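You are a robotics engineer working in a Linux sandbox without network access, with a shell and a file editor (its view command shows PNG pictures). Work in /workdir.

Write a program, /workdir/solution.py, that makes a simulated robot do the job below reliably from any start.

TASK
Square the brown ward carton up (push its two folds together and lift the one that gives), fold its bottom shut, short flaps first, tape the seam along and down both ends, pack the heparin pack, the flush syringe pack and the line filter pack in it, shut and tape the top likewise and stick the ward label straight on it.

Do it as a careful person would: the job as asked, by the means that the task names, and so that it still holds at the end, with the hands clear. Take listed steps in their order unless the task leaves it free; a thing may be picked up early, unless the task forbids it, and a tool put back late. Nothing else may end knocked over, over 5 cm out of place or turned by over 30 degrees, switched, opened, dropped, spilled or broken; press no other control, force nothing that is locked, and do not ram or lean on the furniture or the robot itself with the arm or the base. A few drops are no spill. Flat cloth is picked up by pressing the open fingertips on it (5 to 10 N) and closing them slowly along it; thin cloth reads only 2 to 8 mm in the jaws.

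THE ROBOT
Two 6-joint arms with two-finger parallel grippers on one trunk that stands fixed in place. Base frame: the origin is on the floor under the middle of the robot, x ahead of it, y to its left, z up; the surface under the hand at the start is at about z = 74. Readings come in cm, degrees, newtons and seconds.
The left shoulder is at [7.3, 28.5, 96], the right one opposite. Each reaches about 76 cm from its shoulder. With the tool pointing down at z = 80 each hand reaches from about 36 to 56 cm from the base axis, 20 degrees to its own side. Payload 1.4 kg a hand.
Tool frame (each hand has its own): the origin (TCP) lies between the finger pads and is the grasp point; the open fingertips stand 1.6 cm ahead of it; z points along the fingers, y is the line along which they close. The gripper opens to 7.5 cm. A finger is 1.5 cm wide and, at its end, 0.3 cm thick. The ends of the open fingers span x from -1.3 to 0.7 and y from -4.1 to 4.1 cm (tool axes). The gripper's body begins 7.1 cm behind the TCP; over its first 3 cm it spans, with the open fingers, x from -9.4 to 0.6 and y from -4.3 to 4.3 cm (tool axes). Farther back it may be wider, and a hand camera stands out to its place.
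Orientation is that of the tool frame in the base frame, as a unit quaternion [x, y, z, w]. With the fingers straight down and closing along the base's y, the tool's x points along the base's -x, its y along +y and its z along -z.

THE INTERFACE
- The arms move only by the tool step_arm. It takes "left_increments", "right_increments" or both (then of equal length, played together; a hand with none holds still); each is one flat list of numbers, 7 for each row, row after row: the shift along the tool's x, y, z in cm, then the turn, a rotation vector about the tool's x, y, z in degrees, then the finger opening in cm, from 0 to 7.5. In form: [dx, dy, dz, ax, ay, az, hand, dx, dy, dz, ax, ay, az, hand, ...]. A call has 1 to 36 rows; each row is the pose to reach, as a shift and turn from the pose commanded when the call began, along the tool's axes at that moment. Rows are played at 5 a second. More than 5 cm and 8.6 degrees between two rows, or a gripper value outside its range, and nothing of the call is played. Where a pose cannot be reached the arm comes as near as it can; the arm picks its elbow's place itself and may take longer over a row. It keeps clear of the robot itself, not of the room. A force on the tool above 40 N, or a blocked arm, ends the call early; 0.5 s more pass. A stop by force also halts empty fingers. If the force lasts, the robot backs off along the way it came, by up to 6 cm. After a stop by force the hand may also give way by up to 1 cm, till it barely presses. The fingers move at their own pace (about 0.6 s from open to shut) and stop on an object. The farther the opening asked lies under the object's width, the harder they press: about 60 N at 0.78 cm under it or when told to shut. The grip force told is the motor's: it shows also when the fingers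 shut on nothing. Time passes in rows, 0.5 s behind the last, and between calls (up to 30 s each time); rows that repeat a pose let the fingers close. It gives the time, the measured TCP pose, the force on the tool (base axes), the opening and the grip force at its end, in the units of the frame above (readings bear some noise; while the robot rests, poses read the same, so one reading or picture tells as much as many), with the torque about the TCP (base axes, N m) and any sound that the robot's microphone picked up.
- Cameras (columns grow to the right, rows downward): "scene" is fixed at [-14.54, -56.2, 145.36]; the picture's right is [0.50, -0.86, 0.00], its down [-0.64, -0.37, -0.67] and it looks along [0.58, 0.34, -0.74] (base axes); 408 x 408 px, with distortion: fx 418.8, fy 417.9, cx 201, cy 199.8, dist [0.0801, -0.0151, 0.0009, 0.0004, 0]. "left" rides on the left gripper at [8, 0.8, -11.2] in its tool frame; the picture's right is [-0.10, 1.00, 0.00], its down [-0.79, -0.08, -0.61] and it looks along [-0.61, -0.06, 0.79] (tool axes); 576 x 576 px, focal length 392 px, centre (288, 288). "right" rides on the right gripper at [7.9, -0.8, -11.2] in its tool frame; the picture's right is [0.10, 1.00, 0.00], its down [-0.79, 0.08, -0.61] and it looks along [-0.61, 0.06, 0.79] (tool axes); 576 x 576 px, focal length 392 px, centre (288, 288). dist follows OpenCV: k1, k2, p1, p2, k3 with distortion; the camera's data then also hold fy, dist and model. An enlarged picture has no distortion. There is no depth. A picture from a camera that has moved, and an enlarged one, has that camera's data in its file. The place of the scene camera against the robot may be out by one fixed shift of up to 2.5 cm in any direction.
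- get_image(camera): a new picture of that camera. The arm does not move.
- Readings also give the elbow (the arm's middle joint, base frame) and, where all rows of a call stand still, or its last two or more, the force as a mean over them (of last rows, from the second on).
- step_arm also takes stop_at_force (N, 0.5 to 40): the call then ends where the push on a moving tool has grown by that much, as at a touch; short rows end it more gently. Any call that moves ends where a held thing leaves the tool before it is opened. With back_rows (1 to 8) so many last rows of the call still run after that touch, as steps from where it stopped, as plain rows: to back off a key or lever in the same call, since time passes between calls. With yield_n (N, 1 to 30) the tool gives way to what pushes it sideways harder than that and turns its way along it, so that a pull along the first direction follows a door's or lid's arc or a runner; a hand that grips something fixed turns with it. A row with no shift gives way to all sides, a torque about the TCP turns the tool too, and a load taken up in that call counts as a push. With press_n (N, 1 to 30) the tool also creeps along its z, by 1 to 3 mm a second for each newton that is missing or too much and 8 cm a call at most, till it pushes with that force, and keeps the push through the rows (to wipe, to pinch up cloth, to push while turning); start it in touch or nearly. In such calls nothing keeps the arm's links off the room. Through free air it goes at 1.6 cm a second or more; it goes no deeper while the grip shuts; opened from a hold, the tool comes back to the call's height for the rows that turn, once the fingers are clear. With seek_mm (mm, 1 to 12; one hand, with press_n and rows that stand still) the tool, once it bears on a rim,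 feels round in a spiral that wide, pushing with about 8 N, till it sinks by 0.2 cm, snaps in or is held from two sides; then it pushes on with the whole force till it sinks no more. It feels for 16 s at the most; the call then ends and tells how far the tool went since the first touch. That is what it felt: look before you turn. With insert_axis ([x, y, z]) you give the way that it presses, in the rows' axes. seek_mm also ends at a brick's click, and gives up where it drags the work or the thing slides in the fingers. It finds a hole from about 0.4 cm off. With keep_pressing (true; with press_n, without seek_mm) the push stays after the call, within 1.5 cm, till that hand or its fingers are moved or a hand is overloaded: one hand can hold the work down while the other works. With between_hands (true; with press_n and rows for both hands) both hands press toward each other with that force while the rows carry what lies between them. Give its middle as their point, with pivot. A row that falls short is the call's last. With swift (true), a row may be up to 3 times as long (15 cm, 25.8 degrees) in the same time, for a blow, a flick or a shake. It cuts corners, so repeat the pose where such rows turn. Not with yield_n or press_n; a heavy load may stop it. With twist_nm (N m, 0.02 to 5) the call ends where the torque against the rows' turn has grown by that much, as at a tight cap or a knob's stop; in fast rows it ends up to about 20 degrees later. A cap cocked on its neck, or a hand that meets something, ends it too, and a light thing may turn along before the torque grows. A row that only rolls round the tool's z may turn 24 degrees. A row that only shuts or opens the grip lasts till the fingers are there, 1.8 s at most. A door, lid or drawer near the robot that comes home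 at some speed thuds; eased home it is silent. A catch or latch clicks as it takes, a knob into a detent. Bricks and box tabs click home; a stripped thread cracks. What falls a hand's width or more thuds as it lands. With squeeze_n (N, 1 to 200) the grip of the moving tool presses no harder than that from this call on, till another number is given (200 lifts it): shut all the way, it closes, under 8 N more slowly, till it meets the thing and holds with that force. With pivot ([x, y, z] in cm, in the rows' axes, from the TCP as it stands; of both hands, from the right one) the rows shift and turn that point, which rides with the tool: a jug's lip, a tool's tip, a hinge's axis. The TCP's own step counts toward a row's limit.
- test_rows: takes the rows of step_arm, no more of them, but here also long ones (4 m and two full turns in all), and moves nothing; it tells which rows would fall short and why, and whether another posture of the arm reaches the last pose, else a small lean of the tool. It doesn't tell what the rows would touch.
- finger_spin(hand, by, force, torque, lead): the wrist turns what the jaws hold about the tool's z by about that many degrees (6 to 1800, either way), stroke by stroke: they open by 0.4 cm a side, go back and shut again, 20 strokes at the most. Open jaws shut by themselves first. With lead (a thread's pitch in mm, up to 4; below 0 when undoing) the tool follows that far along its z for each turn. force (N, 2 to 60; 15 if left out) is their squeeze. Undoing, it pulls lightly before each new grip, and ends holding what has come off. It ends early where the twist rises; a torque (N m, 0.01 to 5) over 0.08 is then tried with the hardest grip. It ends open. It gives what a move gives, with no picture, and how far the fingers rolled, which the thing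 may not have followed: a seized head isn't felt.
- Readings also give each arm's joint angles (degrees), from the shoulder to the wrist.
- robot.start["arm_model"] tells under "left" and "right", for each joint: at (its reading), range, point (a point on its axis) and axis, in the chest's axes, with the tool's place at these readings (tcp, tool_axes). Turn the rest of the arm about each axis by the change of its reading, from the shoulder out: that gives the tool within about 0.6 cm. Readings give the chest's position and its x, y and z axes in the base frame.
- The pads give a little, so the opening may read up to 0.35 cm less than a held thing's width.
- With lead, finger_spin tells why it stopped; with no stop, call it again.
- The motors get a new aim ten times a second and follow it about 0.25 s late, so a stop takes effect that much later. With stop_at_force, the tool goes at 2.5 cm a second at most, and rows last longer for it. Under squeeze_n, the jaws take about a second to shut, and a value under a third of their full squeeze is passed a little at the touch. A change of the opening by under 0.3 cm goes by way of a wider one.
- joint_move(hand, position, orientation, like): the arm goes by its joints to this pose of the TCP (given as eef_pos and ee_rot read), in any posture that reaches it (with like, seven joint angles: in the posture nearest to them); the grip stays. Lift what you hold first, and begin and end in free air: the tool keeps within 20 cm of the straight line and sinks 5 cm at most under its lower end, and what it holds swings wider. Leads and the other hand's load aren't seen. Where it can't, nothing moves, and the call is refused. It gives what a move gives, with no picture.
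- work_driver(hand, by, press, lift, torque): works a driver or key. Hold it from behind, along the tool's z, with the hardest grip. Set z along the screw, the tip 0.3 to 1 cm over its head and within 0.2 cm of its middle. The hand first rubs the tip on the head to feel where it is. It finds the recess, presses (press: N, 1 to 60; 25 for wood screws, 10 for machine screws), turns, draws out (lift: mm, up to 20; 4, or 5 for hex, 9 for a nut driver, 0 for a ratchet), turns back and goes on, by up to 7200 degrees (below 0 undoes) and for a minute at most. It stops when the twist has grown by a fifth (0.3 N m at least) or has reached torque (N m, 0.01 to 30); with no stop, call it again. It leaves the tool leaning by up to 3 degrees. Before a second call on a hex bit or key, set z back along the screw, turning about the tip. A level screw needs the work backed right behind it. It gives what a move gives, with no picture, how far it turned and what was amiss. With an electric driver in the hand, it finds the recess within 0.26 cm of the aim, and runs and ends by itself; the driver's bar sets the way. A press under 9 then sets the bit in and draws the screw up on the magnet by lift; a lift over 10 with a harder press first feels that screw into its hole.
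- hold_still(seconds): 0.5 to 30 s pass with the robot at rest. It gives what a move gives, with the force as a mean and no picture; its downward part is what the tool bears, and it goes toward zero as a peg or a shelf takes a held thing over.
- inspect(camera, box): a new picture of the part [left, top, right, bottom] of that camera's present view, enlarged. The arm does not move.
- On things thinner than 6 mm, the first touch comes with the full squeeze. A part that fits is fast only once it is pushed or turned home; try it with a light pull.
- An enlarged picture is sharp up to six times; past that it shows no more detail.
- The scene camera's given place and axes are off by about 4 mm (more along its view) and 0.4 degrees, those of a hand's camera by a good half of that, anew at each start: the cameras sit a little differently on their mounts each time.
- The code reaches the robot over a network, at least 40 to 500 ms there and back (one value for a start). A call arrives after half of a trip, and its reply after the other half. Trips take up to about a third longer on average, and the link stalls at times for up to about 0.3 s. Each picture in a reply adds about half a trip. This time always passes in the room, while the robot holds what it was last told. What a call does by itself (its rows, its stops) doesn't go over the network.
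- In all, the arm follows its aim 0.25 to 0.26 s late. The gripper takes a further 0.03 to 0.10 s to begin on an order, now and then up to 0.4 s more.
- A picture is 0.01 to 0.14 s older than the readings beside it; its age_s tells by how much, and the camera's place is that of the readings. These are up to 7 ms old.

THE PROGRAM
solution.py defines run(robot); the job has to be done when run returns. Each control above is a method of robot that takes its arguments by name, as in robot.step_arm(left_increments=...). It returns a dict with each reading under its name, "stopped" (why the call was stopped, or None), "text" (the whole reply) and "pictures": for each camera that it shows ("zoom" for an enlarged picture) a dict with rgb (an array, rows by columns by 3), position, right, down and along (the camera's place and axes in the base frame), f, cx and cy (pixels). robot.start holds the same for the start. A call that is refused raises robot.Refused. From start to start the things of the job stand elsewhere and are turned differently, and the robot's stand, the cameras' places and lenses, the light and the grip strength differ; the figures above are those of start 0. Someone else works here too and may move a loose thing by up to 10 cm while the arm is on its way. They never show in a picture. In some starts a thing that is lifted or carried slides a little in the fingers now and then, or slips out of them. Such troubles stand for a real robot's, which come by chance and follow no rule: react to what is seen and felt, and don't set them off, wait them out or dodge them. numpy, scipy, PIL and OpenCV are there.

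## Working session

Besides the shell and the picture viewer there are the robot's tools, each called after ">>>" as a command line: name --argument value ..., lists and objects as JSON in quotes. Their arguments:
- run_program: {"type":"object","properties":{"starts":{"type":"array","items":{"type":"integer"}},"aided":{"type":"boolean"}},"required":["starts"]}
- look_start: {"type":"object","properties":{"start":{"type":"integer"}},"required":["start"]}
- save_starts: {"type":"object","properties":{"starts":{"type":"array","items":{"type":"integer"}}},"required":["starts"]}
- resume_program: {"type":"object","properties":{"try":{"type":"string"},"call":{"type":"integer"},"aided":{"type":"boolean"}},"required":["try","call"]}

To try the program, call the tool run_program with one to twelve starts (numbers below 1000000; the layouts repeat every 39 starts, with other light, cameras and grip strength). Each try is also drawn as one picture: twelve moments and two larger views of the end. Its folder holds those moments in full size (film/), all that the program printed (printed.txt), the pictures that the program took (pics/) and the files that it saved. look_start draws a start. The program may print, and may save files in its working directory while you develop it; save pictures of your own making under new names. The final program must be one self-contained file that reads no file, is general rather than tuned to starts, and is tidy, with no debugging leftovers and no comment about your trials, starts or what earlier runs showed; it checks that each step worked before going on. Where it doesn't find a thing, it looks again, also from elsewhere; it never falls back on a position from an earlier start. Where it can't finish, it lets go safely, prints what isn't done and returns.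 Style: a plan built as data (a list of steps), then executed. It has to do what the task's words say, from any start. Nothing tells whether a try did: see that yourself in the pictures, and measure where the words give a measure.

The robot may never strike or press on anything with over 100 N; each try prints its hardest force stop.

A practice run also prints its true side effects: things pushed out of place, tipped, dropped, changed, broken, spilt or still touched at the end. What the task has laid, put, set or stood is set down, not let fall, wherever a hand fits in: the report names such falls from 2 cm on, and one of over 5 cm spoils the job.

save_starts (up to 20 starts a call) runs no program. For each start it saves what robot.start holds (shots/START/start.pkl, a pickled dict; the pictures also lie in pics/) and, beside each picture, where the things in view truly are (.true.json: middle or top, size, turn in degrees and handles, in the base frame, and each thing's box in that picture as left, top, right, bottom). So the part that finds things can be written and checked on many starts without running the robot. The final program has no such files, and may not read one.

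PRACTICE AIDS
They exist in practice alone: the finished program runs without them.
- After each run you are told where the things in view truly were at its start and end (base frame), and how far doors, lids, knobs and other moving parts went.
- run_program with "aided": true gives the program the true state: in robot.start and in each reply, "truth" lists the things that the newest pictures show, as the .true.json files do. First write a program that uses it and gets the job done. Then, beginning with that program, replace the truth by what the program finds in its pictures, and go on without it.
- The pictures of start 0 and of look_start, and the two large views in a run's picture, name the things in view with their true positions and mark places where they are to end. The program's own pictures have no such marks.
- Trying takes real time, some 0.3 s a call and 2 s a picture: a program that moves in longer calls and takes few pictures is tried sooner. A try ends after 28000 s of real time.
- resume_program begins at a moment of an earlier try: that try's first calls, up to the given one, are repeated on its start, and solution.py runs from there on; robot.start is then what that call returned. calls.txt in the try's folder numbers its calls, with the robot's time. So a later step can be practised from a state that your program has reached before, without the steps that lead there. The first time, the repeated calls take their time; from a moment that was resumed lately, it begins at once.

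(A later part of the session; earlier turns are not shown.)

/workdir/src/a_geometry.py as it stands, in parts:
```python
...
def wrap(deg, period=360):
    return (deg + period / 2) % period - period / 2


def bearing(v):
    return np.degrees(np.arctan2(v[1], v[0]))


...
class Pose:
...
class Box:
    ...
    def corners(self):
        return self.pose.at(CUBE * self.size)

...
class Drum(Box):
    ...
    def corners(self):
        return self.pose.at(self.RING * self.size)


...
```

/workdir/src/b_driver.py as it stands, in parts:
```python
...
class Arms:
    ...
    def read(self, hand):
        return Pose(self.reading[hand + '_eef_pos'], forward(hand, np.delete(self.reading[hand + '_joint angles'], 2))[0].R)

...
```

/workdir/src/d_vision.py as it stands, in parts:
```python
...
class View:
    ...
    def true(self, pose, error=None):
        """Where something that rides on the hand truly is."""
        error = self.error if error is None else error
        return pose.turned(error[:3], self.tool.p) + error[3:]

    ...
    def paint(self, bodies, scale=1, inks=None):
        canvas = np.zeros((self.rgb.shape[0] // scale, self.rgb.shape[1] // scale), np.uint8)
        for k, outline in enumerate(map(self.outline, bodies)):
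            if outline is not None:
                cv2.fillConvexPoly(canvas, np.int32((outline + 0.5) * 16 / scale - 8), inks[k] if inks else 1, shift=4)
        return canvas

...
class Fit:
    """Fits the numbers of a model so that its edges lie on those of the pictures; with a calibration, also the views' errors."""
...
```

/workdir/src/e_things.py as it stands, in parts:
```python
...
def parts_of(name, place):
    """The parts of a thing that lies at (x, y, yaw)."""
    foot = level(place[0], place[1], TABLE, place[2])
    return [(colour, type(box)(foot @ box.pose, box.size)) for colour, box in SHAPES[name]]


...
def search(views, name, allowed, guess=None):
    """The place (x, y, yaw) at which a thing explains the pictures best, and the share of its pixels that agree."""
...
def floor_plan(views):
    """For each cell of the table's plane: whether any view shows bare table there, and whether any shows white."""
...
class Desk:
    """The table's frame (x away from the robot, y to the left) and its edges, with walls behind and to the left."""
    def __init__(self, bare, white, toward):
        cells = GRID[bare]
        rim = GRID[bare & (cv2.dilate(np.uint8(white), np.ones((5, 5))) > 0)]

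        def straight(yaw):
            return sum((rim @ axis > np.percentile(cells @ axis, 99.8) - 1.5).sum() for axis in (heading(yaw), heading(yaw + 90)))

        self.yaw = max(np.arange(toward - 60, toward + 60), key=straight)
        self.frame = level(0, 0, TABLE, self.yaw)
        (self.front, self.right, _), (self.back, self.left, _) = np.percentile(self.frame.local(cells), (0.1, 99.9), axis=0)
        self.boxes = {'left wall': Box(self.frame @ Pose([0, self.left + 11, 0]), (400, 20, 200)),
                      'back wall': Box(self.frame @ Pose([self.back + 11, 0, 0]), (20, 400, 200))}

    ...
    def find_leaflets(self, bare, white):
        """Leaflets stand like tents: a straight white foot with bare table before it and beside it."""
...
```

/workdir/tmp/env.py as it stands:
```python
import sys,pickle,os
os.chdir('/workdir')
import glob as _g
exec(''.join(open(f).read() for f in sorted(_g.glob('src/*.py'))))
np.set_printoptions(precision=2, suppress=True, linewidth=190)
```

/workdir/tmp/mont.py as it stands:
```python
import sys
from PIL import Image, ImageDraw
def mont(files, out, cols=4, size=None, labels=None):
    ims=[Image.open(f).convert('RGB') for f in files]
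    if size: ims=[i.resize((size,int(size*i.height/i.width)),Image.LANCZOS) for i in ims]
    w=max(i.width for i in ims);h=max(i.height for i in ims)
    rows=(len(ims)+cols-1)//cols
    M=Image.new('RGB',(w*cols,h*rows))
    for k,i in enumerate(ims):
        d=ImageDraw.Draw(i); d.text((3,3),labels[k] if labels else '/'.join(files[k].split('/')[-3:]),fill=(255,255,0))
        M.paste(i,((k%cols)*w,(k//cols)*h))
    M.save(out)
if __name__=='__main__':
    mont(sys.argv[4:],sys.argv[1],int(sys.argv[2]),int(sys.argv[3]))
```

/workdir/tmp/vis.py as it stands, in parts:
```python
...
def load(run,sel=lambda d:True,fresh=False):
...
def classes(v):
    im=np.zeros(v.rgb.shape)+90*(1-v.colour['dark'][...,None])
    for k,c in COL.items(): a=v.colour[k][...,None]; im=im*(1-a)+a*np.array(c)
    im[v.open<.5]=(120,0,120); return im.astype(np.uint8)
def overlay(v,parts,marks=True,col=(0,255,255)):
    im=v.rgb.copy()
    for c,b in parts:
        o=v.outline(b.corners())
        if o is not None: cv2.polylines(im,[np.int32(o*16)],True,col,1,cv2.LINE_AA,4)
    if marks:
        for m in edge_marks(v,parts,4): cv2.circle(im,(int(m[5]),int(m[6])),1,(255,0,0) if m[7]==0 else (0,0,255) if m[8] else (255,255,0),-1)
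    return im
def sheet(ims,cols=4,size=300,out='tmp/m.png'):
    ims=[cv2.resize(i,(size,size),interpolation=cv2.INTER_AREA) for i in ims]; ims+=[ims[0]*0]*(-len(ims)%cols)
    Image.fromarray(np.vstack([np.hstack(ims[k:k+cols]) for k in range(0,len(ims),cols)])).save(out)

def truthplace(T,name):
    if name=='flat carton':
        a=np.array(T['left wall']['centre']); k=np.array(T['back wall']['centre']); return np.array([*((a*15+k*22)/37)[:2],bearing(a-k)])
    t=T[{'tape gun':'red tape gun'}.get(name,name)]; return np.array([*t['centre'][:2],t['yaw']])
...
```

```bash
cd /workdir/old/dev1 && for f in gun.py g1.py g2.py g3.py t1.py t2.py t3.py t4.py p2.py flip.py l2.py; do echo "#### $f"; cat $f; done
```

```text
#### gun.py
ROLLER=np.array([14.15,-5,0]); REV=Pose([-5,-1.75,0],axes(-Z*cos(25)+X*sin(25),x=X)); RL=REV.local(ROLLER); NAT=Pose([-7.5,-1.75,0],axes(-Z,x=-X))
def gun(b):
    t=b.T['red tape gun']; return level(*t['centre'],t['yaw'])
def up(B,x,z,psi,y=0):
    d=B.R[:,0]; gx=-d*cos(psi)+Z*sin(psi); gy=d*sin(psi)+Z*cos(psi)
    return placing(B.at(x,y,z),np.column_stack([gx,gy,cross(gx,gy)]),ROLLER)@REV
GUN=np.array([[*REV.local([x,y,0]),r] for x,y,r in ((14.15,-5,2.5),(10,-2.5,2.8),(3.8,.8,5.8),(-9,-1.75,1.8),(-13.5,-1.75,1.8))])
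def fetch(b,B):
    G=level(26.2,-54.9,76.9,-41)
    b.things.pop('red tape gun',0)
    b.travel('right',G@NAT+Z*14,5.5); b.move('right',G@NAT+Z*.3,speed=2); b.settle('right',G@NAT)
    b.grip('right',0); b.move('right',b.command['right']+Z*4,speed=1.5)
    G2=level(33,-52,77.1,28)
    b.move('right',G2@NAT+Z*4); b.move('right',G2@NAT,speed=1); b.grip('right',5.5); b.move('right',b.command['right']+Z*12)
    G=G2-Z*.2
    b.travel('right',G@REV+Z*10,4.5); b.move('right',G@REV,speed=2); b.settle('right',G@REV)
    b.grip('right',0); b.move('right',b.command['right']+Z*10,speed=1.5); b.load['right']=GUN
    b.travel('right',up(B,-15,2,-80)); look(b); b.state('ready',gun(b).p,(b.pose('right')@REV.inverse()).p)
def seam(s,depth=0):
    """roller centre (x,z), and the surface normal, s cm from the far top edge"""
    r=1.2-depth; L=22.4; q=1.9; T=.58
    if s<0: return -11.2-r,T+s,(-1,0)
    if s<q: a=90*s/q; return -11.2-r*cos(a),T+r*sin(a),(-cos(a),sin(a))
    s-=q
    if s<L: return -11.2+s,T+r,(0,1)
    s-=L
    if s<q: a=90*s/q; return 11.2+r*sin(a),T+r*cos(a),(sin(a),cos(a))
    return 11.2+r,T-(s-q),(1,0)
def rollpose(B,s,psi,F,depth=0):
    x,z,n=seam(s,depth); return pushing('right',up(B,x,z,psi),-F*(B.R@[n[0],0,n[1]]),RL)
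def gs(b,B,tag):
    look(b,'scene'); t=b.T['red tape gun']; c=b.T['brown ward carton']
    print('#',b.n,tag,B.local(b.pose('right').at(RL)),B.local(t['centre']),t['yaw'],t['tilt'],B.R.T@b.force('right'),c['centre'],c['yaw'],[k for k in b.fresh if 'tape' in k and 'gun' not in k])
GUN=np.array([[*REV.local([x,y,z]),1.5] for z in (-1.5,1.5) for x,y in [(14,-4.8),(12,-3.3),(10,-2),(-1,-2)]+[(3.8+4*cos(a),.8+4*sin(a)) for a in range(0,360,40)]]+[[*REV.local([x,-1.75,0]),1.7] for x in (-8,-11,-14)])
def aside(b,B,gunposes):
    b.load['right']=GUN; oth=np.vstack([b.balls('right',p,2) for p in gunposes])
    ch=[(abs(p-50)*.02+abs(ro)*.005+abs(x-3)*.1,(pointing(radial('left',B.p)+a,p,ro),x,a,p,ro)) for a in range(-60,1,10) for p in (30,40,50,60) for ro in range(-60,61,20) for x in (0,3,6)]
    ps=lambda c:[placing(B.at(c[1],-5.6,.6),c[0],TIP)]
    c,room,why=b.choose('left',ch,ps,opening=0,skip=('carton',),other=oth,enough=1); print(c[1:],round(room,1),why)
    return ps(c)[0]
COM=REV.local([2.5,-.5,0])
def gp(B,x,y,z,psi,fx,fz):
    P=up(B,x,z,psi,y); return pushing('right',P,B.R@[fx,0,fz]+Z*4.9,RL,cross(P.R@(COM-RL),Z*4.9)*.01)
def laygun(b):
    G=level(33,-52,77.1,28); b.things.pop('red tape gun',0)
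    b.travel('right',G@REV+Z*8,skip=('carton',)); b.move('right',G@REV+Z*.3,speed=1); b.grip('right',4.5); b.load['right']=np.zeros((0,4)); b.move('right',b.command['right']+Z*12)
#### g1.py
ROLLER=np.array([14.15,-5,0])
def gun(b):
    t=b.T['red tape gun']; return level(*t['centre'],t['yaw'])
def gs(b,tag):
    t=b.T['red tape gun']; print('#',b.n,tag,'red tape gun' in b.fresh,t['centre'],t['yaw'],t['tilt'],t.get('handles'),b.force('right'),b.reading['right_ft_torque'],b.width('right'))
def trial(b):
    G=gun(b); NAT=Pose([-7.5,-1.75,0],axes(-Z,x=-X))
    b.go(right=(G@NAT+Z*14,5.5)); zoom_at(b,'right',G.at(9,-2,0),16); gs(b,'above')
    b.move('right',G@NAT+Z*.3,speed=2); b.settle('right',G@NAT); gs(b,'open')
    b.grip('right',0); b.move('right',b.command['right']+Z*8,speed=1.5); b.call('hold_still',seconds=1); b.pic('right'); gs(b,'lifted')
    G2=level(41,-35,78.1,72)
    b.go(right=(G2@NAT+Z*8,0)); b.pic('scene'); gs(b,'turned')
    b.move('right',G2@NAT,speed=1); b.grip('right',5.5); b.move('right',b.command['right']+Z*12); b.pic('right'); gs(b,'laid')
    G=gun(b) if 0 else G2
    REV=Pose([-5,-1.75,0],axes(-Z*cos(25)+X*sin(25),x=X))
    b.go(right=(G@REV+Z*10,4.5)); b.pic('right'); gs(b,'rev above')
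    b.move('right',G@REV,speed=2); b.settle('right',G@REV); b.pic('right'); gs(b,'rev at')
    b.grip('right',0); b.move('right',b.command['right']+Z*10,speed=1.5); b.pic('right'); gs(b,'lifted')
    d=heading(115); psi=-70
    def up(P,psi):
        x=-d*cos(psi)+Z*sin(psi); y=d*sin(psi)+Z*cos(psi)
        return placing(P,np.column_stack([x,y,cross(x,y)]),ROLLER)@REV
    P=np.array([49,-36,76.3])
    b.go(right=(up(P+Z*5,psi),0)); b.pic('right'); gs(b,'upright'); zoom_at(b,'right',P+Z*7,16)
    b.go(left=(eye_pose(b,'left',P+Z*3,32,range(-90,-20,15),(15,25,35)),7.5)); b.pic('left'); zoom_at(b,'left',P+Z*6,12)
    b.pic('scene')
#### g2.py
ROLLER=np.array([14.15,-5,0]); REV=Pose([-5,-1.75,0],axes(-Z*cos(25)+X*sin(25),x=X)); RL=REV.local(ROLLER)
def trial(b):
    b.opening['right']=0
    d=heading(115)
    def up(P,psi):
        x=-d*cos(psi)+Z*sin(psi); y=d*sin(psi)+Z*cos(psi)
        return placing(P,np.column_stack([x,y,cross(x,y)]),ROLLER)@REV
    def gs(tag):
        t=b.T['red tape gun']; print('#',b.n,tag,t['centre'],t['yaw'],t['tilt'],b.pose('right').at(RL),b.force('right'),b.reading['right_ft_torque'],b.T['brown ward carton']['centre'])
    P=np.array([50,-38,76.3]); 
    b.move('left',b.command['left']+np.array([-4,8,4]))
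    b.move('right',up(P+Z*3,-70)); szoom(b,P+Z*3+d*5,24); gs('above')
    for z in (1.5,.5,-.5,-1.5):
        b.move('right',up(P+Z*z,-70),rows=3); gs(z)
    for s in (3,6,10):
        b.move('right',up(P-Z*1.5+d*s,-70),speed=.6); szoom(b,P+Z*3+d*5,24); gs(('pull',s))
    for z in (1,4):
        b.move('right',up(P+Z*z+d*10,-70),speed=.6); szoom(b,P+Z*3+d*5,24); gs(('lift',z))
    b.pic('left')
#### g3.py
ROLLER=np.array([14.15,-5,0]); REV=Pose([-5,-1.75,0],axes(-Z*cos(25)+X*sin(25),x=X)); RL=REV.local(ROLLER)
def trial(b):
    b.opening['right']=0
    d=heading(115)
    def up(P,psi):
        x=-d*cos(psi)+Z*sin(psi); y=d*sin(psi)+Z*cos(psi)
        return placing(P,np.column_stack([x,y,cross(x,y)]),ROLLER)@REV
    def gs(tag):
        t=b.T['red tape gun']; print('#',b.n,tag,t['centre'],t['yaw'],t['tilt'],b.pose('right').at(RL),b.force('right'),b.reading['right_ft_torque'])
    P=np.array([50,-38,76.5]); 
    b.move('left',b.command['left']+np.array([-4,8,4]))
    for psi,F in ((-70,12),(-40,12),(-100,12)):
        b.move('right',up(P+Z*3,psi)); b.move('right',up(P,psi),speed=1)
        b.move('right',pushing('right',up(P,psi),-Z*F,RL),rows=5); b.call('hold_still',seconds=1); szoom(b,P+Z*3+d*5,20); gs((psi,'press'))
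        b.move('right',pushing('right',up(P+d*6,psi),-Z*F+d*2,RL),speed=.6); szoom(b,P+Z*3+d*5,20); gs('pull')
        b.move('right',up(P+d*6+Z*3,psi),speed=.6); szoom(b,P+Z*3+d*5,20); gs('lift')
#### t1.py
def trial(b):
    b.opening['left']=3.8; b.opening['right']=0
    B=level(42.95,-24.77,91.8,131)
    b.move('right',up(B,-15,-5,-90),speed=1.5); gs(b,B,'near')
    b.move('right',rollpose(B,-5.5,-90,0),speed=.6); gs(b,B,'touch')
    b.move('right',rollpose(B,-5.5,-90,6),rows=5); b.call('hold_still',seconds=1); gs(b,B,'press')
    b.play({'right':[(rollpose(B,s,-90,6),0) for s in np.arange(-5.5,-.4,.5)]}); gs(b,B,'up')
    b.play({'right':[(rollpose(B,s,-90+s*4,6),0) for s in np.arange(0,5.1,.25)]}); gs(b,B,'corner')
    b.play({'right':[(rollpose(B,s,-70,6),0) for s in np.arange(5,12.1,.5)]}); gs(b,B,'top'); szoom(b,B.at(-5,0,2),26); b.pic('left')
    b.move('right',b.command['right']+Z*4,speed=.6); gs(b,B,'lift'); szoom(b,B.at(-5,0,2),26); b.pic('left')
#### t2.py
def trial(b):
    b.opening['left']=3.8; b.opening['right']=0
    B=level(42.95,-24.77,91.8,131); b.command['right']=rollpose(B,12,-70,6)
    R=pointing(130.05+180,45); b.command['left']=pushing('left',placing(level(42.95,-24.77,91.8,130.05).at(6.5,0,.7),R,TIP),-Z*20)
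    b.play({'right':[(rollpose(B,s,-70,6),0) for s in np.arange(12,15.1,.5)]})
    PSI=lambda s:np.interp(s,[15,22,26.2,33],[-70,-55,-30,-30])
    P=aside(b,B,[up(B,*seam(s)[:2],PSI(s)) for s in (15,19,23,26,29,32)])
    b.move('left',placing(B.at(8.5,0,2),R,TIP),rows=5); gs(b,B,'let go'); b.state()
    b.move('left',placing(B.at(13,-6,3),R,TIP),P+Z*2,opening=0); b.move('left',P,speed=1); b.move('left',pushing('left',P,-Z*20),rows=5); gs(b,B,'held'); print(B.local(b.pose('left').at(TIP)))
    b.play({'right':[(rollpose(B,s,PSI(s),6),0) for s in np.arange(15,24.1,.5)]}); gs(b,B,'end'); szoom(b,B.at(5,0,0),30)
    b.play({'right':[(rollpose(B,s,PSI(s),6),0) for s in np.arange(24,27.1,.15)]}); gs(b,B,'corner')
    b.play({'right':[(rollpose(B,s,PSI(s),6),0) for s in np.arange(27,32.6,.4)]}); gs(b,B,'down'); szoom(b,B.at(11,0,-2),24)
    for psi in (-45,-60,-75,-90):
        b.move('right',rollpose(B,32.5,psi,6),spin=3); gs(b,B,psi); szoom(b,B.at(11,0,-2),24)
    b.move('right',up(B,18,-5,-80),speed=.6); gs(b,B,'off'); szoom(b,B.at(11,0,-2),24)
#### t3.py
def trial(b):
    b.opening['left']=0; b.opening['right']=0
    B=level(42.95,-24.77,91.8,131); b.command['right']=rollpose(B,15,-70,6)
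    def rp(x,z,psi,fx,fz): return pushing('right',up(B,x,z,psi),B.R@[fx,0,fz],RL)
    b.move('right',rp(1.9,1.78,-68,3.5,-5),rp(6,1.78,-55,3.5,-5),rp(10.5,1.78,-45,3.5,-5),speed=.5); gs(b,B,'end')
    b.move('right',rp(14.2,1.6,-35,3.5,0),speed=.3); gs(b,B,'past')
    b.move('right',rp(14,-1,-30,2.5,-2.5),speed=.3); gs(b,B,'below'); szoom(b,B.at(11,0,-2),24)
    b.move('right',rp(12.4,-1.2,-30,-5,-2),speed=.3); gs(b,B,'wall')
    b.move('right',rp(12.4,-5.5,-30,-5,-3.5),speed=.4); gs(b,B,'down'); szoom(b,B.at(11,0,-2),24)
    for psi in (-45,-60,-75,-90):
        b.move('right',rp(12.4,-5.5,psi,-5,-2),spin=3); gs(b,B,psi)
        if 'snap' in b.reading['text']: break
    szoom(b,B.at(11,0,-2),24)
    b.move('right',up(B,18,-6,psi),speed=.6); gs(b,B,'off'); szoom(b,B.at(11,0,-2),24)
    b.move('right',up(B,18,6,-60),up(B,-5,6,-80),speed=2); gs(b,B,'away')
    b.move('left',b.pose('left')+(Z*3+B.R[:,0]*22),speed=1.5); b.pic('left'); szoom(b,B.at(5,0,0),34); look(b); b.state()
#### t4.py
def trial(b):
    b.opening['left']=0; b.opening['right']=0
    B=level(42.95,-24.77,91.8,131); b.command['right']=rollpose(B,15,-70,6); o=np.zeros(3)
    def step(tag,x,z,psi,fx,fz,free=(1,1,0),speed=.5):
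        b.move('right',gp(B,*(np.array([x,0,z])+o),psi,fx,fz),speed=speed,spin=3); gs(b,B,tag)
        o[:]+=.7*(np.array([x,0,z])-B.local(b.pose('right').at(RL)))*free
        return 'snap' in b.reading['text']
    step('a',3,1.5,-65,2,-5); step('b',7,1.5,-55,2,-5); step('c',10.5,1.5,-45,2,-5)
    step('past',13.6,1,-38,2,0,(1,1,1),.3); step('below',13,-1,-35,.5,-1.5,(1,1,1),.3)
    step('wall',12.3,-1.5,-35,-3.5,-1.5,(0,1,1),.3); step('down',12.3,-5,-35,-3.5,-2,(0,1,1)); szoom(b,B.at(11,0,-2),24)
    for x,z,psi in ((13,-5,-50),(13.3,-5,-65),(13.6,-6,-65),(14.5,-6.5,-70),(15.5,-7,-75),(17,-7.5,-80),(18,-8,-90)):
        if step((x,z,psi),x,z,psi,0,0,(0,1,0)): break
    b.move('right',up(B,18,-5,-60),speed=.6); szoom(b,B.at(11,0,-2),24)
    b.move('right',up(B,18,6,-60),up(B,-5,6,-80),speed=2)
    b.move('left',b.pose('left')+(Z*3+B.R[:,0]*22),speed=1.5); b.pic('left'); b.load['right']=GUN; laygun(b); szoom(b,B.at(5,0,0),34); look(b); b.state()
#### p2.py
def trial(b):
    b.opening['left']=0; b.opening['right']=0; real=hasattr(b.robot,'joint_move')
    B=level(44.7,-26,91.8,136)
    if real: b.command['left']=pushing('left',b.pose('left'),-Z*20)
    def step(x,z,psi):
        b.move('right',gp(B,x,0,z,psi,0,0),speed=.5,spin=3); print((x,z,psi),B.local(b.pose('right').at(RL)),B.R.T@b.force('right'))
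        return 'snap' in b.reading['text']
    for k,s in enumerate([(13.5,-4.6,-35),(15,-4.6,-35),(17,-4.6,-35),(18,-4.6,-35),(19.3,-4.6,-35),(19.5,-6,-55),(20,-8,-70),(19,-10,-70),(19,-12,-70),(21,-12,-70)]):
        if step(*s): break
        if k in (2,4,6): szoom(b,B.at(14,0,-3),24)
    szoom(b,B.at(14,0,-3),24)
    b.move('right',up(B,19,-4,-60),up(B,18,6,-60),up(B,-5,6,-80),speed=2)
    b.move('left',b.pose('left')+(Z*3+B.R[:,0]*22),speed=1.5); b.pic('left'); b.load['right']=GUN; laygun(b); look(b)
    if real: B=boxframe(b)
    b.things={**others(b),**carton_things(B,90,90)}; print(B.p,B.yaw)
    B2=level(45,-24,91.8,106); slide(b,B,B2); look(b); b.state(); B=boxframe(b) if real else B2; print(B.p,B.yaw)
    b.things={**others(b),**carton_things(B,90,90)}
    if abs(B.yaw-106)>10: return
    quarter(b,B.p,B.yaw,0,1); b.things=others(b); quarter(b,B.p,B.yaw,1,1)
    b.move('left',b.command['left']+Z*15); look(b); b.state()
#### flip.py
def centre(b):
    """body frame: origin at the middle of the walls, x toward the near end"""
    T=b.T; c=[np.array(T[k]['centre']) for k in ('left wall','right wall','front wall','back wall') if k in b.seen]
    return c
def slide(b,B,B2,press=4):
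    P={}
    for h,x in (('left',7),('right',-6)):
        ch=[(abs(p-55)*.02+abs(ro)*.005+abs(a)*.01,pointing(radial(h,B.at(x,0,0))+a,p,ro)) for a in (-20,0,20) for p in (40,50,60,70) for ro in (-60,-30,0,30,60)]
        ps=lambda R,ks=(0,7,14),up=0:[placing(B.toward(B2,k/14).at(x,3,.55+up),R,TIP) for k in ks]
        R,room,why=b.choose(h,ch,lambda R:ps(R,up=1.5),opening=0,skip=('arm','flap'),enough=1); print(h,round(room,1),why)
        P[h]=ps(R,range(15)); b.travel(h,P[h][0]+Z*3,0)
    b.play({h:[(p,0) for p in [P[h][0]+Z*k for k in (2,1,0)]+[pushing(h,p,-Z*press) for p in P[h][:1]*3+P[h]+P[h][-1:]]+[P[h][-1]+Z*k for k in (0,1,2,4)]] for h in SIDE})
def quarter(b,C,yaw,stage,s,cone=33,F=7,op=5):
    ax=heading(yaw); side=cross(Z,ax)
    def mid(th,lift=1):
        t=(stage*90+th)*s; R=turn(ax*t); pts=np.array([R@(side*y+Z*z) for y in (-7.7,7.7) for z in (5.6,-12.8)])
        return np.array([C[0],C[1],TABLE])+Z*(-pts[:,2].min()+lift*np.interp(th,[0,12,78,90],[0,1.5,1.5,0]))
    L=lambda th,out=0:placing(mid(th)+ax*(11.2+out),turn(ax*s*(th-45))@pointing(yaw+180,cone),[-1.0,0,1.6])
    keep=b.things; b.things={**others(b),'carton sweep':Box(level(*mid(45),yaw),(21.4,30,30))}
    ch=[(abs(ro)*.003+(1-pointing(a,p)[:,2]@ax)*3,(pointing(a,p,ro),a,p,ro)) for a in range(20,101,8) for p in range(10,61,10) for ro in range(-100,101,20)]
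    ps=lambda c,ths=(0,45,90),out=0:[placing(mid(th)-ax*(11.2+out),c[0],TIP) for th in ths]
    c,room,why=b.choose('right',ch,lambda c:ps(c,out=1.2),opening=0,skip=('arm',),enough=1.5); print(c[1:],round(room,1),why,b.room('left',[L(t,1) for t in (0,45,90)],op,skip=('arm',)))
    Rr=lambda th,out=0:ps(c,(th,),out)[0]
    b.things=keep; b.travel('left',L(0,3),op); b.travel('right',Rr(0,3),0)
    for h,P in (('left',L(0,3)),('right',Rr(0,3))): b.settle(h,P,.2,1)
    def both(th,f,out=0): return {'left':(pushing('left',L(th,out),-ax*f),op),'right':(pushing('right',Rr(th,out),ax*f),0)}
    def run(seq): b.play({h:[s[h] for s in seq] for h in SIDE})
    run([both(0,0,o) for o in (2,1,0)]+[both(0,F*k/4) for k in range(1,5)]); look(b,'scene'); b.state('clamp',b.force('left'),b.force('right'))
    run([both(th,F) for th in np.arange(3,46,3)]); look(b,'scene','right'); b.state('45')
    run([both(th,F) for th in np.arange(48,91,3)]); look(b,'scene'); b.state('90')
    run([both(90,F*k/4) for k in (3,2,1,0)]+[both(90,0,o) for o in (1,2,3)]); look(b,'scene','left'); b.state('off',[(k[0],b.T[k]['centre']) for k in ('left wall','right wall') if k in b.seen])
#### l2.py
def trial(b):
    t=b.T['ward label']; L=level(*t['centre'],t['yaw']); b.things=others(b); b.things.pop('ward label')
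    def st(tag,size=22):
        look(b,'right'); szoom(b,b.pose('right').p+L.R[:,1]*3,size); t=b.T['ward label']; print('#',b.n,tag,b.pose('right').p,t['centre'],t['yaw'],t['tilt'],t['size'],b.force('right'),b.width('right'))
    P=Pose(L.at(2.7,-4.9,.3),pointing(8,20,-90)); print(inverse('right',P))
    d=heading(8)
    b.travel('right',P-d*5,3); b.settle('right',P-d*5); st('before')
    b.move('right',b.command['right']+d*5,speed=1); b.settle('right',P,tries=1); st('at')
    b.grip('right',0); st('shut')
    b.move('right',b.command['right']+(Z*2-L.R[:,1]*.5),speed=.5); st('lift')
    b.move('right',b.command['right']+(Z*3-L.R[:,1]*2),speed=.5); st('lift2')
    b.move('right',b.command['right']+(Z*2-L.R[:,1]*6-d*4),speed=1); st('free')
    at,u,v=b.flat()
    Q=Pose([52,-28,84],pointing(-5,20,-90)); b.move('right',Q+Z*6,Q,speed=2); st('over')
    Q=Pose([55,-28,80],pointing(-5,25,-90)); b.move('right',Q,speed=1); st('low')
    b.move('right',Q-Z*3.3,speed=.5); st('down')
    b.move('right',b.command['right']+Z*.3,opening=1,rows=3); b.move('right',b.command['right']-d*4,speed=.5); st('out')
    b.move('right',b.command['right']+(Z*6-d*3),speed=1); st('away')
```

```bash
cd /workdir && python3 tmp/mont.py tmp/m.png 3 408 start0/pics/000_scene.png shots/13/pics/000_scene.png shots/22/pics/000_scene.png shots/7/pics/000_scene.png shots/27/pics/000_scene.png shots/17/pics/000_scene.png; python3 - <<'E'
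import pickle,json,glob
T={t['name']:t for f in glob.glob('shots/22/pics/*.true.json') for t in json.load(open(f))['things']}
for k,t in T.items(): print(k,{a:b for a,b in t.items() if a not in('name','box')})
E
```

```text
brown ward carton {'centre': [51.3, -27.7, 74.2], 'size': [22.0, 10.6, 0.4], 'yaw': -133.0, 'tilt': 0, 'foot_top_z': [74.0, 74.3]}
heparin pack {'centre': [60.4, -4.8, 76.1], 'size': [10.0, 5.2, 4.2], 'yaw': -135.0, 'tilt': 0, 'foot_top_z': [74.0, 78.2]}
brown ward carton inside {'top': [47.9, -24.5, 81.8], 'size': [20.8, 13.8], 'yaw': -133.0}
flush syringe pack {'centre': [67.6, -9.9, 75.8], 'size': [13.0, 4.6, 3.6], 'yaw': -116.0, 'tilt': 0, 'foot_top_z': [74.0, 77.6]}
line filter pack {'centre': [73.7, -28.7, 76.0], 'size': [7.5, 5.0, 4.0], 'yaw': 63.0, 'tilt': 0, 'foot_top_z': [74.0, 78.0]}
ward label {'centre': [79.2, -13.8, 81.5], 'size': [7.6, 11.4, 0.0], 'yaw': -128.0, 'tilt': 0, 'foot_top_z': [81.4, 81.6]}
brown ward carton back bottom flap {'centre': [34.4, -32.4, 75.1], 'handles': [[29.8, -33.0, 75.1]], 'moves': 'turns', 'axis': [-0.68, -0.73, 0.0], 'pivot': [37.2, -35.0, 75.1], 'now': 0.0, 'shut_open': [90.0, 0.0]}
brown ward carton back wall {'centre': [41.1, -38.7, 75.1], 'moves': 'turns', 'axis': [-0.73, 0.68, 0.0], 'pivot': [33.6, -46.7, 74.9], 'now': 178.0, 'shut_open': [90.0, 0.0]}
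brown ward carton front bottom flap {'centre': [44.6, -21.5, 74.2], 'handles': [[44.9, -16.8, 74.2]], 'moves': 'turns', 'axis': [0.68, 0.73, 0.0], 'pivot': [47.4, -24.1, 74.2], 'now': 0.0, 'shut_open': [90.0, 0.0]}
brown ward carton left bottom flap {'centre': [47.3, -19.2, 74.8], 'handles': [[43.5, -18.9, 74.9]], 'moves': 'turns', 'axis': [-0.68, -0.73, 0.03], 'pivot': [50.1, -21.8, 74.8], 'now': 0.0, 'shut_open': [90.0, 0.0]}
red tape gun {'centre': [26.2, -54.9, 76.9], 'size': [30.7, 12.5, 5.8], 'yaw': -41.0, 'tilt': 0, 'foot_top_z': [74.0, 79.8], 'handles': [[17.9, -50.2, 76.9]]}
brown ward carton back top flap {'centre': [47.7, -44.9, 75.1], 'handles': [[49.9, -46.9, 75.1]], 'moves': 'turns', 'axis': [0.68, 0.73, 0.0], 'pivot': [44.9, -42.3, 75.1], 'now': 0.0, 'shut_open': [90.0, 0.0]}
brown ward carton left wall {'centre': [53.7, -25.2, 74.8], 'moves': 'turns', 'axis': [-0.73, 0.68, 0.0], 'pivot': [48.6, -30.6, 74.9], 'now': 2.0, 'shut_open': [90.0, 0.0]}
brown ward carton front top flap {'centre': [58.0, -34.0, 74.2], 'handles': [[60.1, -36.0, 74.2]], 'moves': 'turns', 'axis': [-0.68, -0.73, 0.0], 'pivot': [55.2, -31.3, 74.2], 'now': 0.0, 'shut_open': [90.0, 0.0]}
brown ward carton left top flap {'centre': [60.1, -31.1, 74.8], 'handles': [[62.3, -33.2, 74.8]], 'moves': 'turns', 'axis': [0.68, 0.73, -0.03], 'pivot': [57.3, -28.5, 74.8], 'now': 0.0, 'shut_open': [90.0, 0.0]}
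```

View /workdir/tmp/m.png

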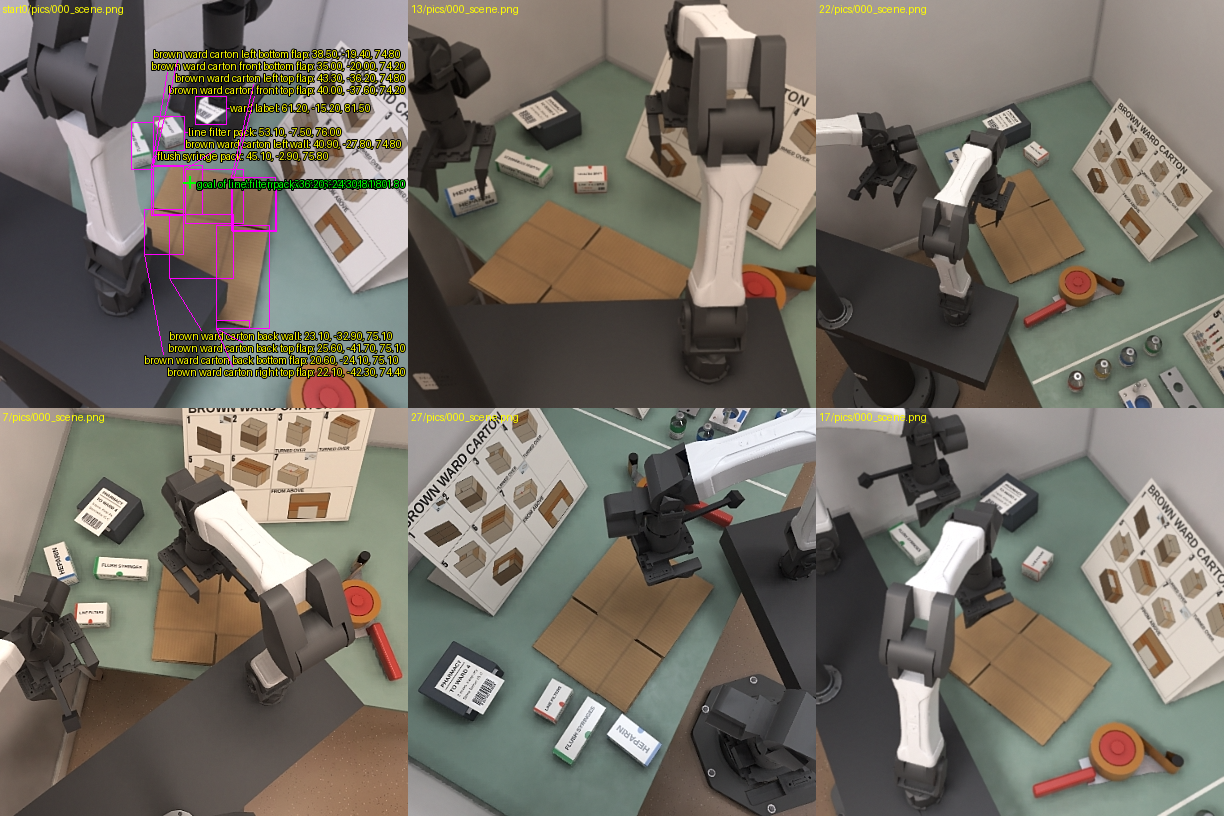

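```bash
cd /workdir && cat > tmp/sv2.py <<'E'
exec(open('/workdir/tmp/vis.py').read())
run=sys.argv[1]
V=load(run,fresh=True); T=V[-1].T; cal=V[0].cal
p,share=search(V,'flat carton',lambda s:True); p[2]=wrap(p[2]-60,180)+60
f=Fit(V,lambda x:parts_of('flat carton',x),p,(5,5,10),cal,reaches=(40,28,18,10,6,4,3))
bare,white=floor_plan(V); D=Desk(bare,white,bearing(p)); D.find_leaflets(bare,white)
ims=[overlay(v,[q for n in SHAPES for q in parts_of(n,truthplace(T,n))],False) for v in V]
for v in V: v.open*=1-v.paint([b.corners() for b in D.boxes.values()])*(v.colour['table']<.5)
sheet([i for k in (0,2,3,4,6,7) for i in (ims[k],classes(V[k]))],4,330)
E
python3 tmp/sv2.py runs/052_start13
```

```text
(no output)
```

View /workdir/tmp/m.png

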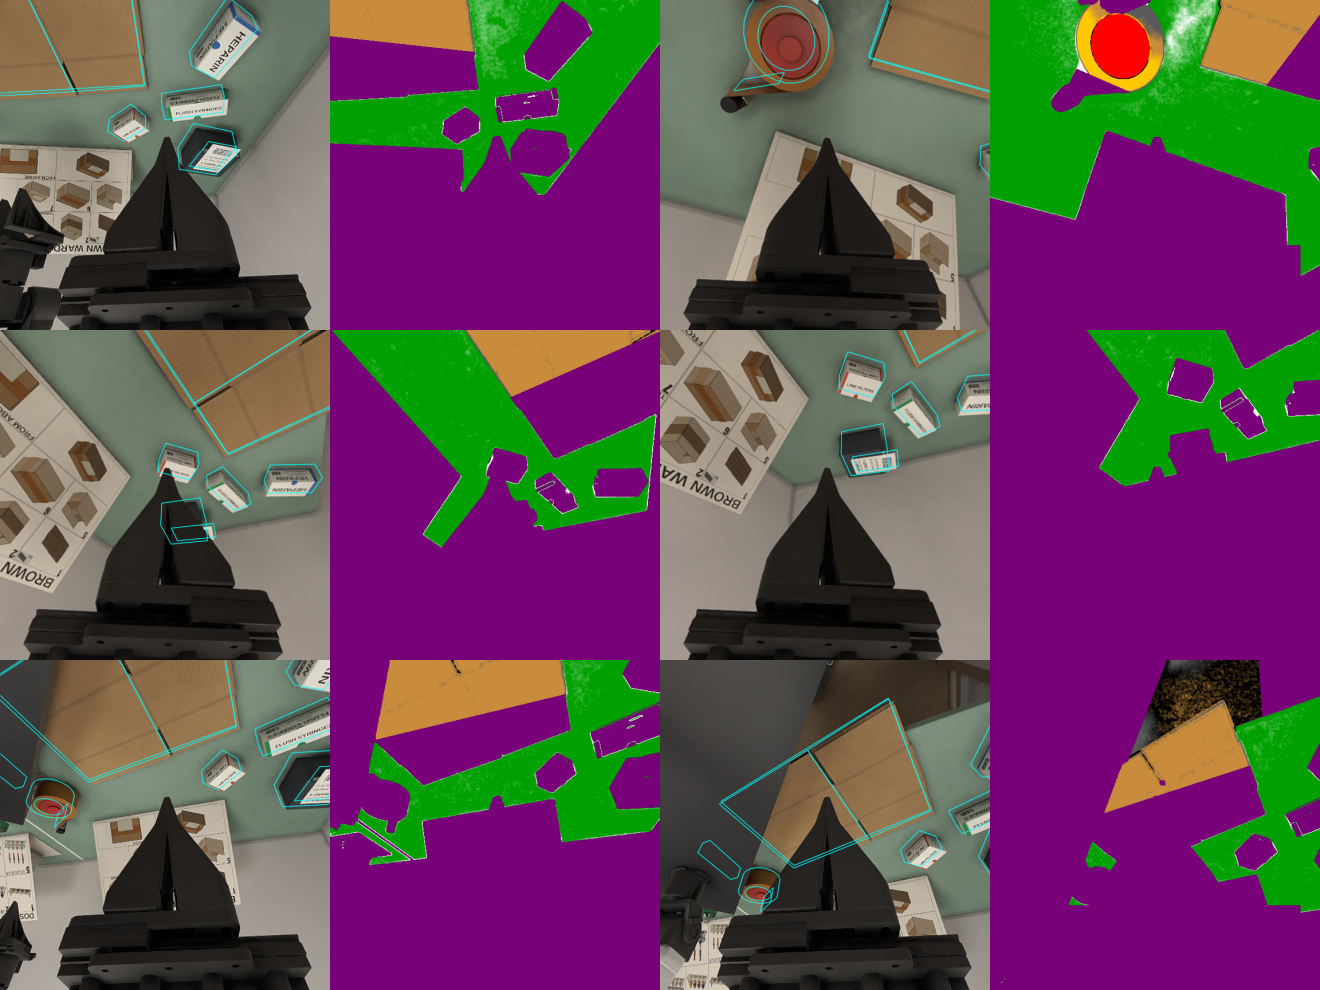

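```bash
cd /workdir && python3 - <<'E'
import re
s=open('src/e_things.py').read()
s=s.replace("Pose([0, self.left + 11, 0]), (400, 20, 200))","Pose([0, self.left + 21, 50]), (400, 40, 100))").replace("Pose([self.back + 11, 0, 0]), (20, 400, 200))","Pose([self.back + 21, 0, 50]), (40, 400, 100))")
open('src/e_things.py','w').write(s)
s=open('tmp/sv1.py').read()
s=s.replace("*(v.colour['table']<.5)","*cv2.dilate(np.uint8(v.colour['pack']>.5),np.ones((3,3)))")
open('tmp/sv1.py','w').write(s)
E
python3 tmp/sv1.py runs/052_start{0,13,36,7,27}; cat tmp/top.py; cat tmp/lay.py | head -30
```

```text
runs/052_start0 flat [-2.1  0.7 -1. ] 0.93 [ 1.1 -0.3  0.9] 0.95 483 2.6
  desk -45.0 [ 17.  90.  50. -67.] {'leaflet': (array([ 55.4 , -53.56]), np.float64(-42.0)), 'other leaflet': (array([   0.9 , -104.56]), np.float64(-42.0))} [53.3, -52.2, 87.3] -42.0
   tape gun [ 0.9 -0.6  1. ] 0.85 1.5   ward lab [1.5 0.2 2. ] 0.75 2.2   heparin  [0.8 0.3 2. ] 0.96 0.6   flush sy [1.1 0.1 1. ] 0.92 0.9   line fil [1.2 0.2 0. ] 0.97 0.5
   joint 0.87 1.2 [1.2 0.1 1.8] [ 1.7 -0.3  1.3] [1.  0.9 1.9] [0.6 0.6 1.1] [0.7 0.7 2. ] [0.7 1.  0.6]
    [-0.97  0.1   0.11 -0.32 -0.33  1.2 ] [ 0.55  0.46 -0.27 -2.71 -0.34  0.03]
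runs/052_start13 flat [-0.6  1.4  0.2] 0.95 [ 1.2  0.1 -0.2] 0.96 522 2.4
  desk -44.0 [ 18.  91.  65. -69.] {'leaflet': (array([ 57.57, -44.92]), np.float64(-44.0)), 'other leaflet': (array([ 14.57, -89.92]), np.float64(-44.0))} [55.1, -43.4, 87.3] -44.0
   tape gun [ 1.1 -0.1  0. ] 0.79 0.9   ward lab [1.8 0.2 3. ] 0.8 2.4   heparin  [1.2 0.2 3. ] 0.95 0.4   flush sy [1.6 0.3 0. ] 0.89 0.5   line fil [ 1.3  0.1 -1. ] 0.95 0.7
   joint 0.89 1.6 [0.9 0.2 0.1] [ 1.   0.2 -1.6] [1.1 0.3 0.8] [0.8 0.4 0.6] [ 1.1  0.4 -0.3] [0.9 0.3 0.1]
    [-0.2   0.31 -0.15 -0.26 -0.63  0.2 ] [ 0.49  0.07  0.3  -2.84  0.53  1.22]
runs/052_start36 flat [-1.1 -0.5  0. ] 0.95 [-0.2 -0.1  0.1] 0.95 544 2.7
  desk -45.0 [ 21.  94.  44. -68.] {'leaflet': (array([ 52.5 , -62.48]), np.float64(-45.0))} [52.0, -61.2, 87.3] -45.0
   tape gun [-0.6 -0.   1. ] 0.84 1.6   ward lab [-0.2  0.1  0. ] 0.82 1.3   heparin  [-0.1 -0.1  2. ] 0.95 0.7   flush sy [ 0.3 -0.1  0. ] 0.88 0.7   line fil [-0.2 -0.3  0. ] 0.95 0.5
   joint 0.86 1.3 [-0.1  0.   0.5] [-0.3 -0.1  1.2] [-0.1  0.1  0. ] [-0.1  0.   0.7] [0.1 0.2 0.2] [-0.2  0.1 -0.7]
    [ 0.17 -0.48 -0.09  1.83  1.2  -0.88] [-0.71  0.01 -0.09  0.02 -1.91  0.02]
runs/052_start7 flat [-1.4 -0.8 -3.3] 0.94 [0.1 0.2 0.8] 0.91 535 2.8
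  desk -46.0 [ 25.  99.  45. -60.] {'leaflet': (array([ 48.3 , -66.89]), np.float64(-34.0)), 'other leaflet': (array([ 58.1 , -26.93]), np.float64(-31.0))} [47.6, -65.7, 87.3] -35.0
   tape gun [ 0. -0.  4.] 0.84 1.6   ward lab [ 0.5  0.1 -1. ] 0.88 1.3   heparin pack not found
   flush syringe pack not found
   line fil [-0.1  0.3 -1. ] 0.94 0.6
   joint 0.83 1.1 [0.3 0.6 1.5] [0.5 0.2 2.4] [-0.5  1.1  2.2] [-0.4  0.8  0.4]
    [ 0.35 -0.02  0.11  0.65  0.97 -3.64] [-0.22  0.29  0.01 -0.49 -3.63 -1.94]
runs/052_start27 flat [ 0.5 -3.   0.5] 0.93 [-2.  -0.6 -0.5] 0.92 756 2.6
  desk -47.0 [ 29.  98.  54. -58.] {'leaflet': (array([ 60.79, -65.19]), np.float64(-47.0)), 'other leaflet': (array([  15.37, -105.56]), np.float64(-50.0))} [62.5, -63.4, 87.3] -47.0
   tape gun [-2.1 -0.3 -1. ] 0.86 2.2   ward lab [-1.7 -0.8 -2. ] 0.76 2.1   heparin  [-1.4 -0.5  1. ] 0.96 0.7   flush sy [-1.1 -0.8 -2. ] 0.91 0.7   line fil [-1.6 -0.6 -1. ] 0.97 0.5
   joint 0.89 1.6 [-1.9 -0.2  0.2] [-1.8 -0.2  1.4] [-2.  -0.2 -0.1] [-1.7 -0.1 -0.2] [-1.5 -0.1 -0.3] [-1.8 -0.1 -0.3]
    [-0.24  0.07  0.55  5.25  0.45  0.89] [-0.27  0.48  0.57  3.28 -1.57 -2.49]
import sys,pickle,numpy as np,cv2
L=pickle.load(open('tmp/lay.pkl','rb')); S=2.4; tiles=[]
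xs=np.arange(105,-10,-1/S); ys=np.arange(30,-95,-1/S)
for n in map(int,sys.argv[1:]):
    st=pickle.load(open(f'shots/{n}/start.pkl','rb')); im=None
    P=np.stack([xs[:,None]+0*ys,ys+0*xs[:,None],np.full((len(xs),len(ys)),74.)],-1)
    p=st['pictures']['scene']; d=P-p['position']; z=d@p['along']; u=d@p['right']/z; v=d@p['down']/z
    if 'dist' in p: r=u*u+v*v; k=1+p['dist'][0]*r+p['dist'][1]*r*r; k[r>1.5]=50; u=u*k; v=v*k
    im=cv2.remap(np.ascontiguousarray(p['rgb'][:,:,::-1]),(p['cx']+p['f']*u).astype('f4'),(p['cy']+p.get('fy',p['f'])*v).astype('f4'),1)
    px=lambda q:(int((30-q[1])*S),int((105-q[0])*S))
    def box(c,sz,yaw,col):
        a=np.radians(yaw); e=np.array([np.cos(a),np.sin(a)]); g=np.array([-e[1],e[0]]); c=np.array(c[:2])
        cv2.polylines(im,[np.array([px(c+i*e*sz[0]/2+j*g*sz[1]/2) for i,j in((1,1),(1,-1),(-1,-1),(-1,1))])],True,col,1,cv2.LINE_AA)
    box((4.25,0),(26.5,88),0,(255,255,255))
    for k,t in L[n].items():
        if k!='brown ward carton' and 'size' in t and 'centre' in t: box(t['centre'],t['size'],t['yaw'],(255,0,255))
    box((43,-25),(22,15),108,(0,255,255)); cv2.putText(im,str(n),(2,14),0,.5,(0,255,255)); tiles.append(im)
while len(tiles)%6: tiles.append(tiles[0]*0)
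cv2.imwrite('tmp/m.png',np.vstack([np.hstack(tiles[i:i+6]) for i in range(0,len(tiles),6)]))
import json,glob,numpy as np,cv2,pickle
L={}
for s in range(39):
    T={}
    for f in glob.glob(f'shots/{s}/pics/*.true.json'):
        for t in json.load(open(f))['things']: T[t['name'].replace('brown ward carton ','')]=t
    L[s]=T
pickle.dump(L,open('tmp/lay.pkl','wb'))
def az(a): return np.array([np.cos(np.radians(a)),np.sin(np.radians(a))])
S=1.75
def px(p): return (int(105-p[1]*S-25),int(175-p[0]*S-20))
tiles=[]
for s,T in L.items():
    im=np.full((185,215,3),255,np.uint8)
    def box(c,sz,yaw,col):
        a,b=az(yaw)*sz[0]/2,az(yaw+90)*sz[1]/2;c=np.array(c[:2])
        cv2.polylines(im,[np.array([px(c+i*a+j*b) for i,j in((1,1),(1,-1),(-1,-1),(-1,1))])],True,col,1,cv2.LINE_AA)
    box((4.25,0),(24.5,86),0,(90,90,90))
    for y in(30,-30): cv2.circle(im,px((6,y)),3,(0,0,0),-1); cv2.circle(im,px((6,y)),int(50*S),(220,220,220),1)
    for n,t in T.items():
        if n=='brown ward carton':
            u=az(t['yaw']+180);box(np.array(t['centre'][:2])-7.5*u,(37,25.2),t['yaw'],(0,90,170))
        elif 'size' in t and 'centre' in t and 'yaw' in t:
            col={'heparin pack':(255,0,0),'flush syringe pack':(0,160,0),'line filter pack':(0,0,255),'ward label':(0,0,0)}.get(n,(200,0,200))
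            box(t['centre'],t['size'],t['yaw'],col)
    cv2.putText(im,str(s),(2,12),0,.45,(0,0,0));cv2.rectangle(im,(0,0),(214,184),(0,0,0))
    tiles.append(im)
tiles.append(tiles[0]*0)
cv2.imwrite('tmp/m.png',np.vstack([np.hstack(tiles[i:i+8]) for i in range(0,40,8)]))
import collections
```

```bash
cd /workdir && cat > tmp/lay2.py <<'E'
exec(open('/workdir/tmp/vis.py').read())
L=pickle.load(open('tmp/lay.pkl','rb'))
for n,T in L.items():
    print(n,[k[:6] for k in ('heparin pack','flush syringe pack','line filter pack','ward label','red tape gun','carton leaflet','left wall','back wall') if k not in T],end=';')
E
python3 tmp/lay2.py; python3 tmp/lay.py >/dev/null; ls runs
```

```text
0 ['red ta', 'carton'];1 ['red ta', 'carton'];2 [];3 ['carton'];4 [];5 ['carton'];6 ['red ta', 'carton'];7 [];8 [];9 ['red ta', 'carton'];10 ['red ta'];11 [];12 ['red ta'];13 [];14 ['red ta', 'carton'];15 ['red ta', 'carton'];16 ['red ta', 'carton'];17 ['carton'];18 [];19 ['carton'];20 ['carton'];21 ['red ta', 'carton'];22 ['carton'];23 [];24 [];25 ['red ta', 'carton'];26 [];27 [];28 [];29 [];30 [];31 ['carton'];32 ['carton'];33 [];34 [];35 [];36 [];37 ['red ta', 'carton'];38 ['red ta', 'carton'];003_start17
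004_start2
005_start2
006_start19
007_start19
008_start9
009_start9
010_start9
011_start9
012_start17
013_start17
014_start17
015_start17
016_start9
017_start9
018_start22
019_start22
020_start22
021_start22
022_start22
023_start22
024_start22
025_start22
026_start22
027_start22
028_start22
029_start22
030_start22
031_start22
032_start22
033_start22
034_start22
035_start22
036_start22
037_start22
038_start22
039_start22
040_start22
041_start22
042_start22
043_start22
044_start22
045_start22
046_start22
047_start22
048_start22
049_start22
050_start13
050_start27
050_start4
051_start21
051_start22
051_start9
052_start0
052_start13
052_start17
052_start27
052_start36
052_start7
053_start22
```

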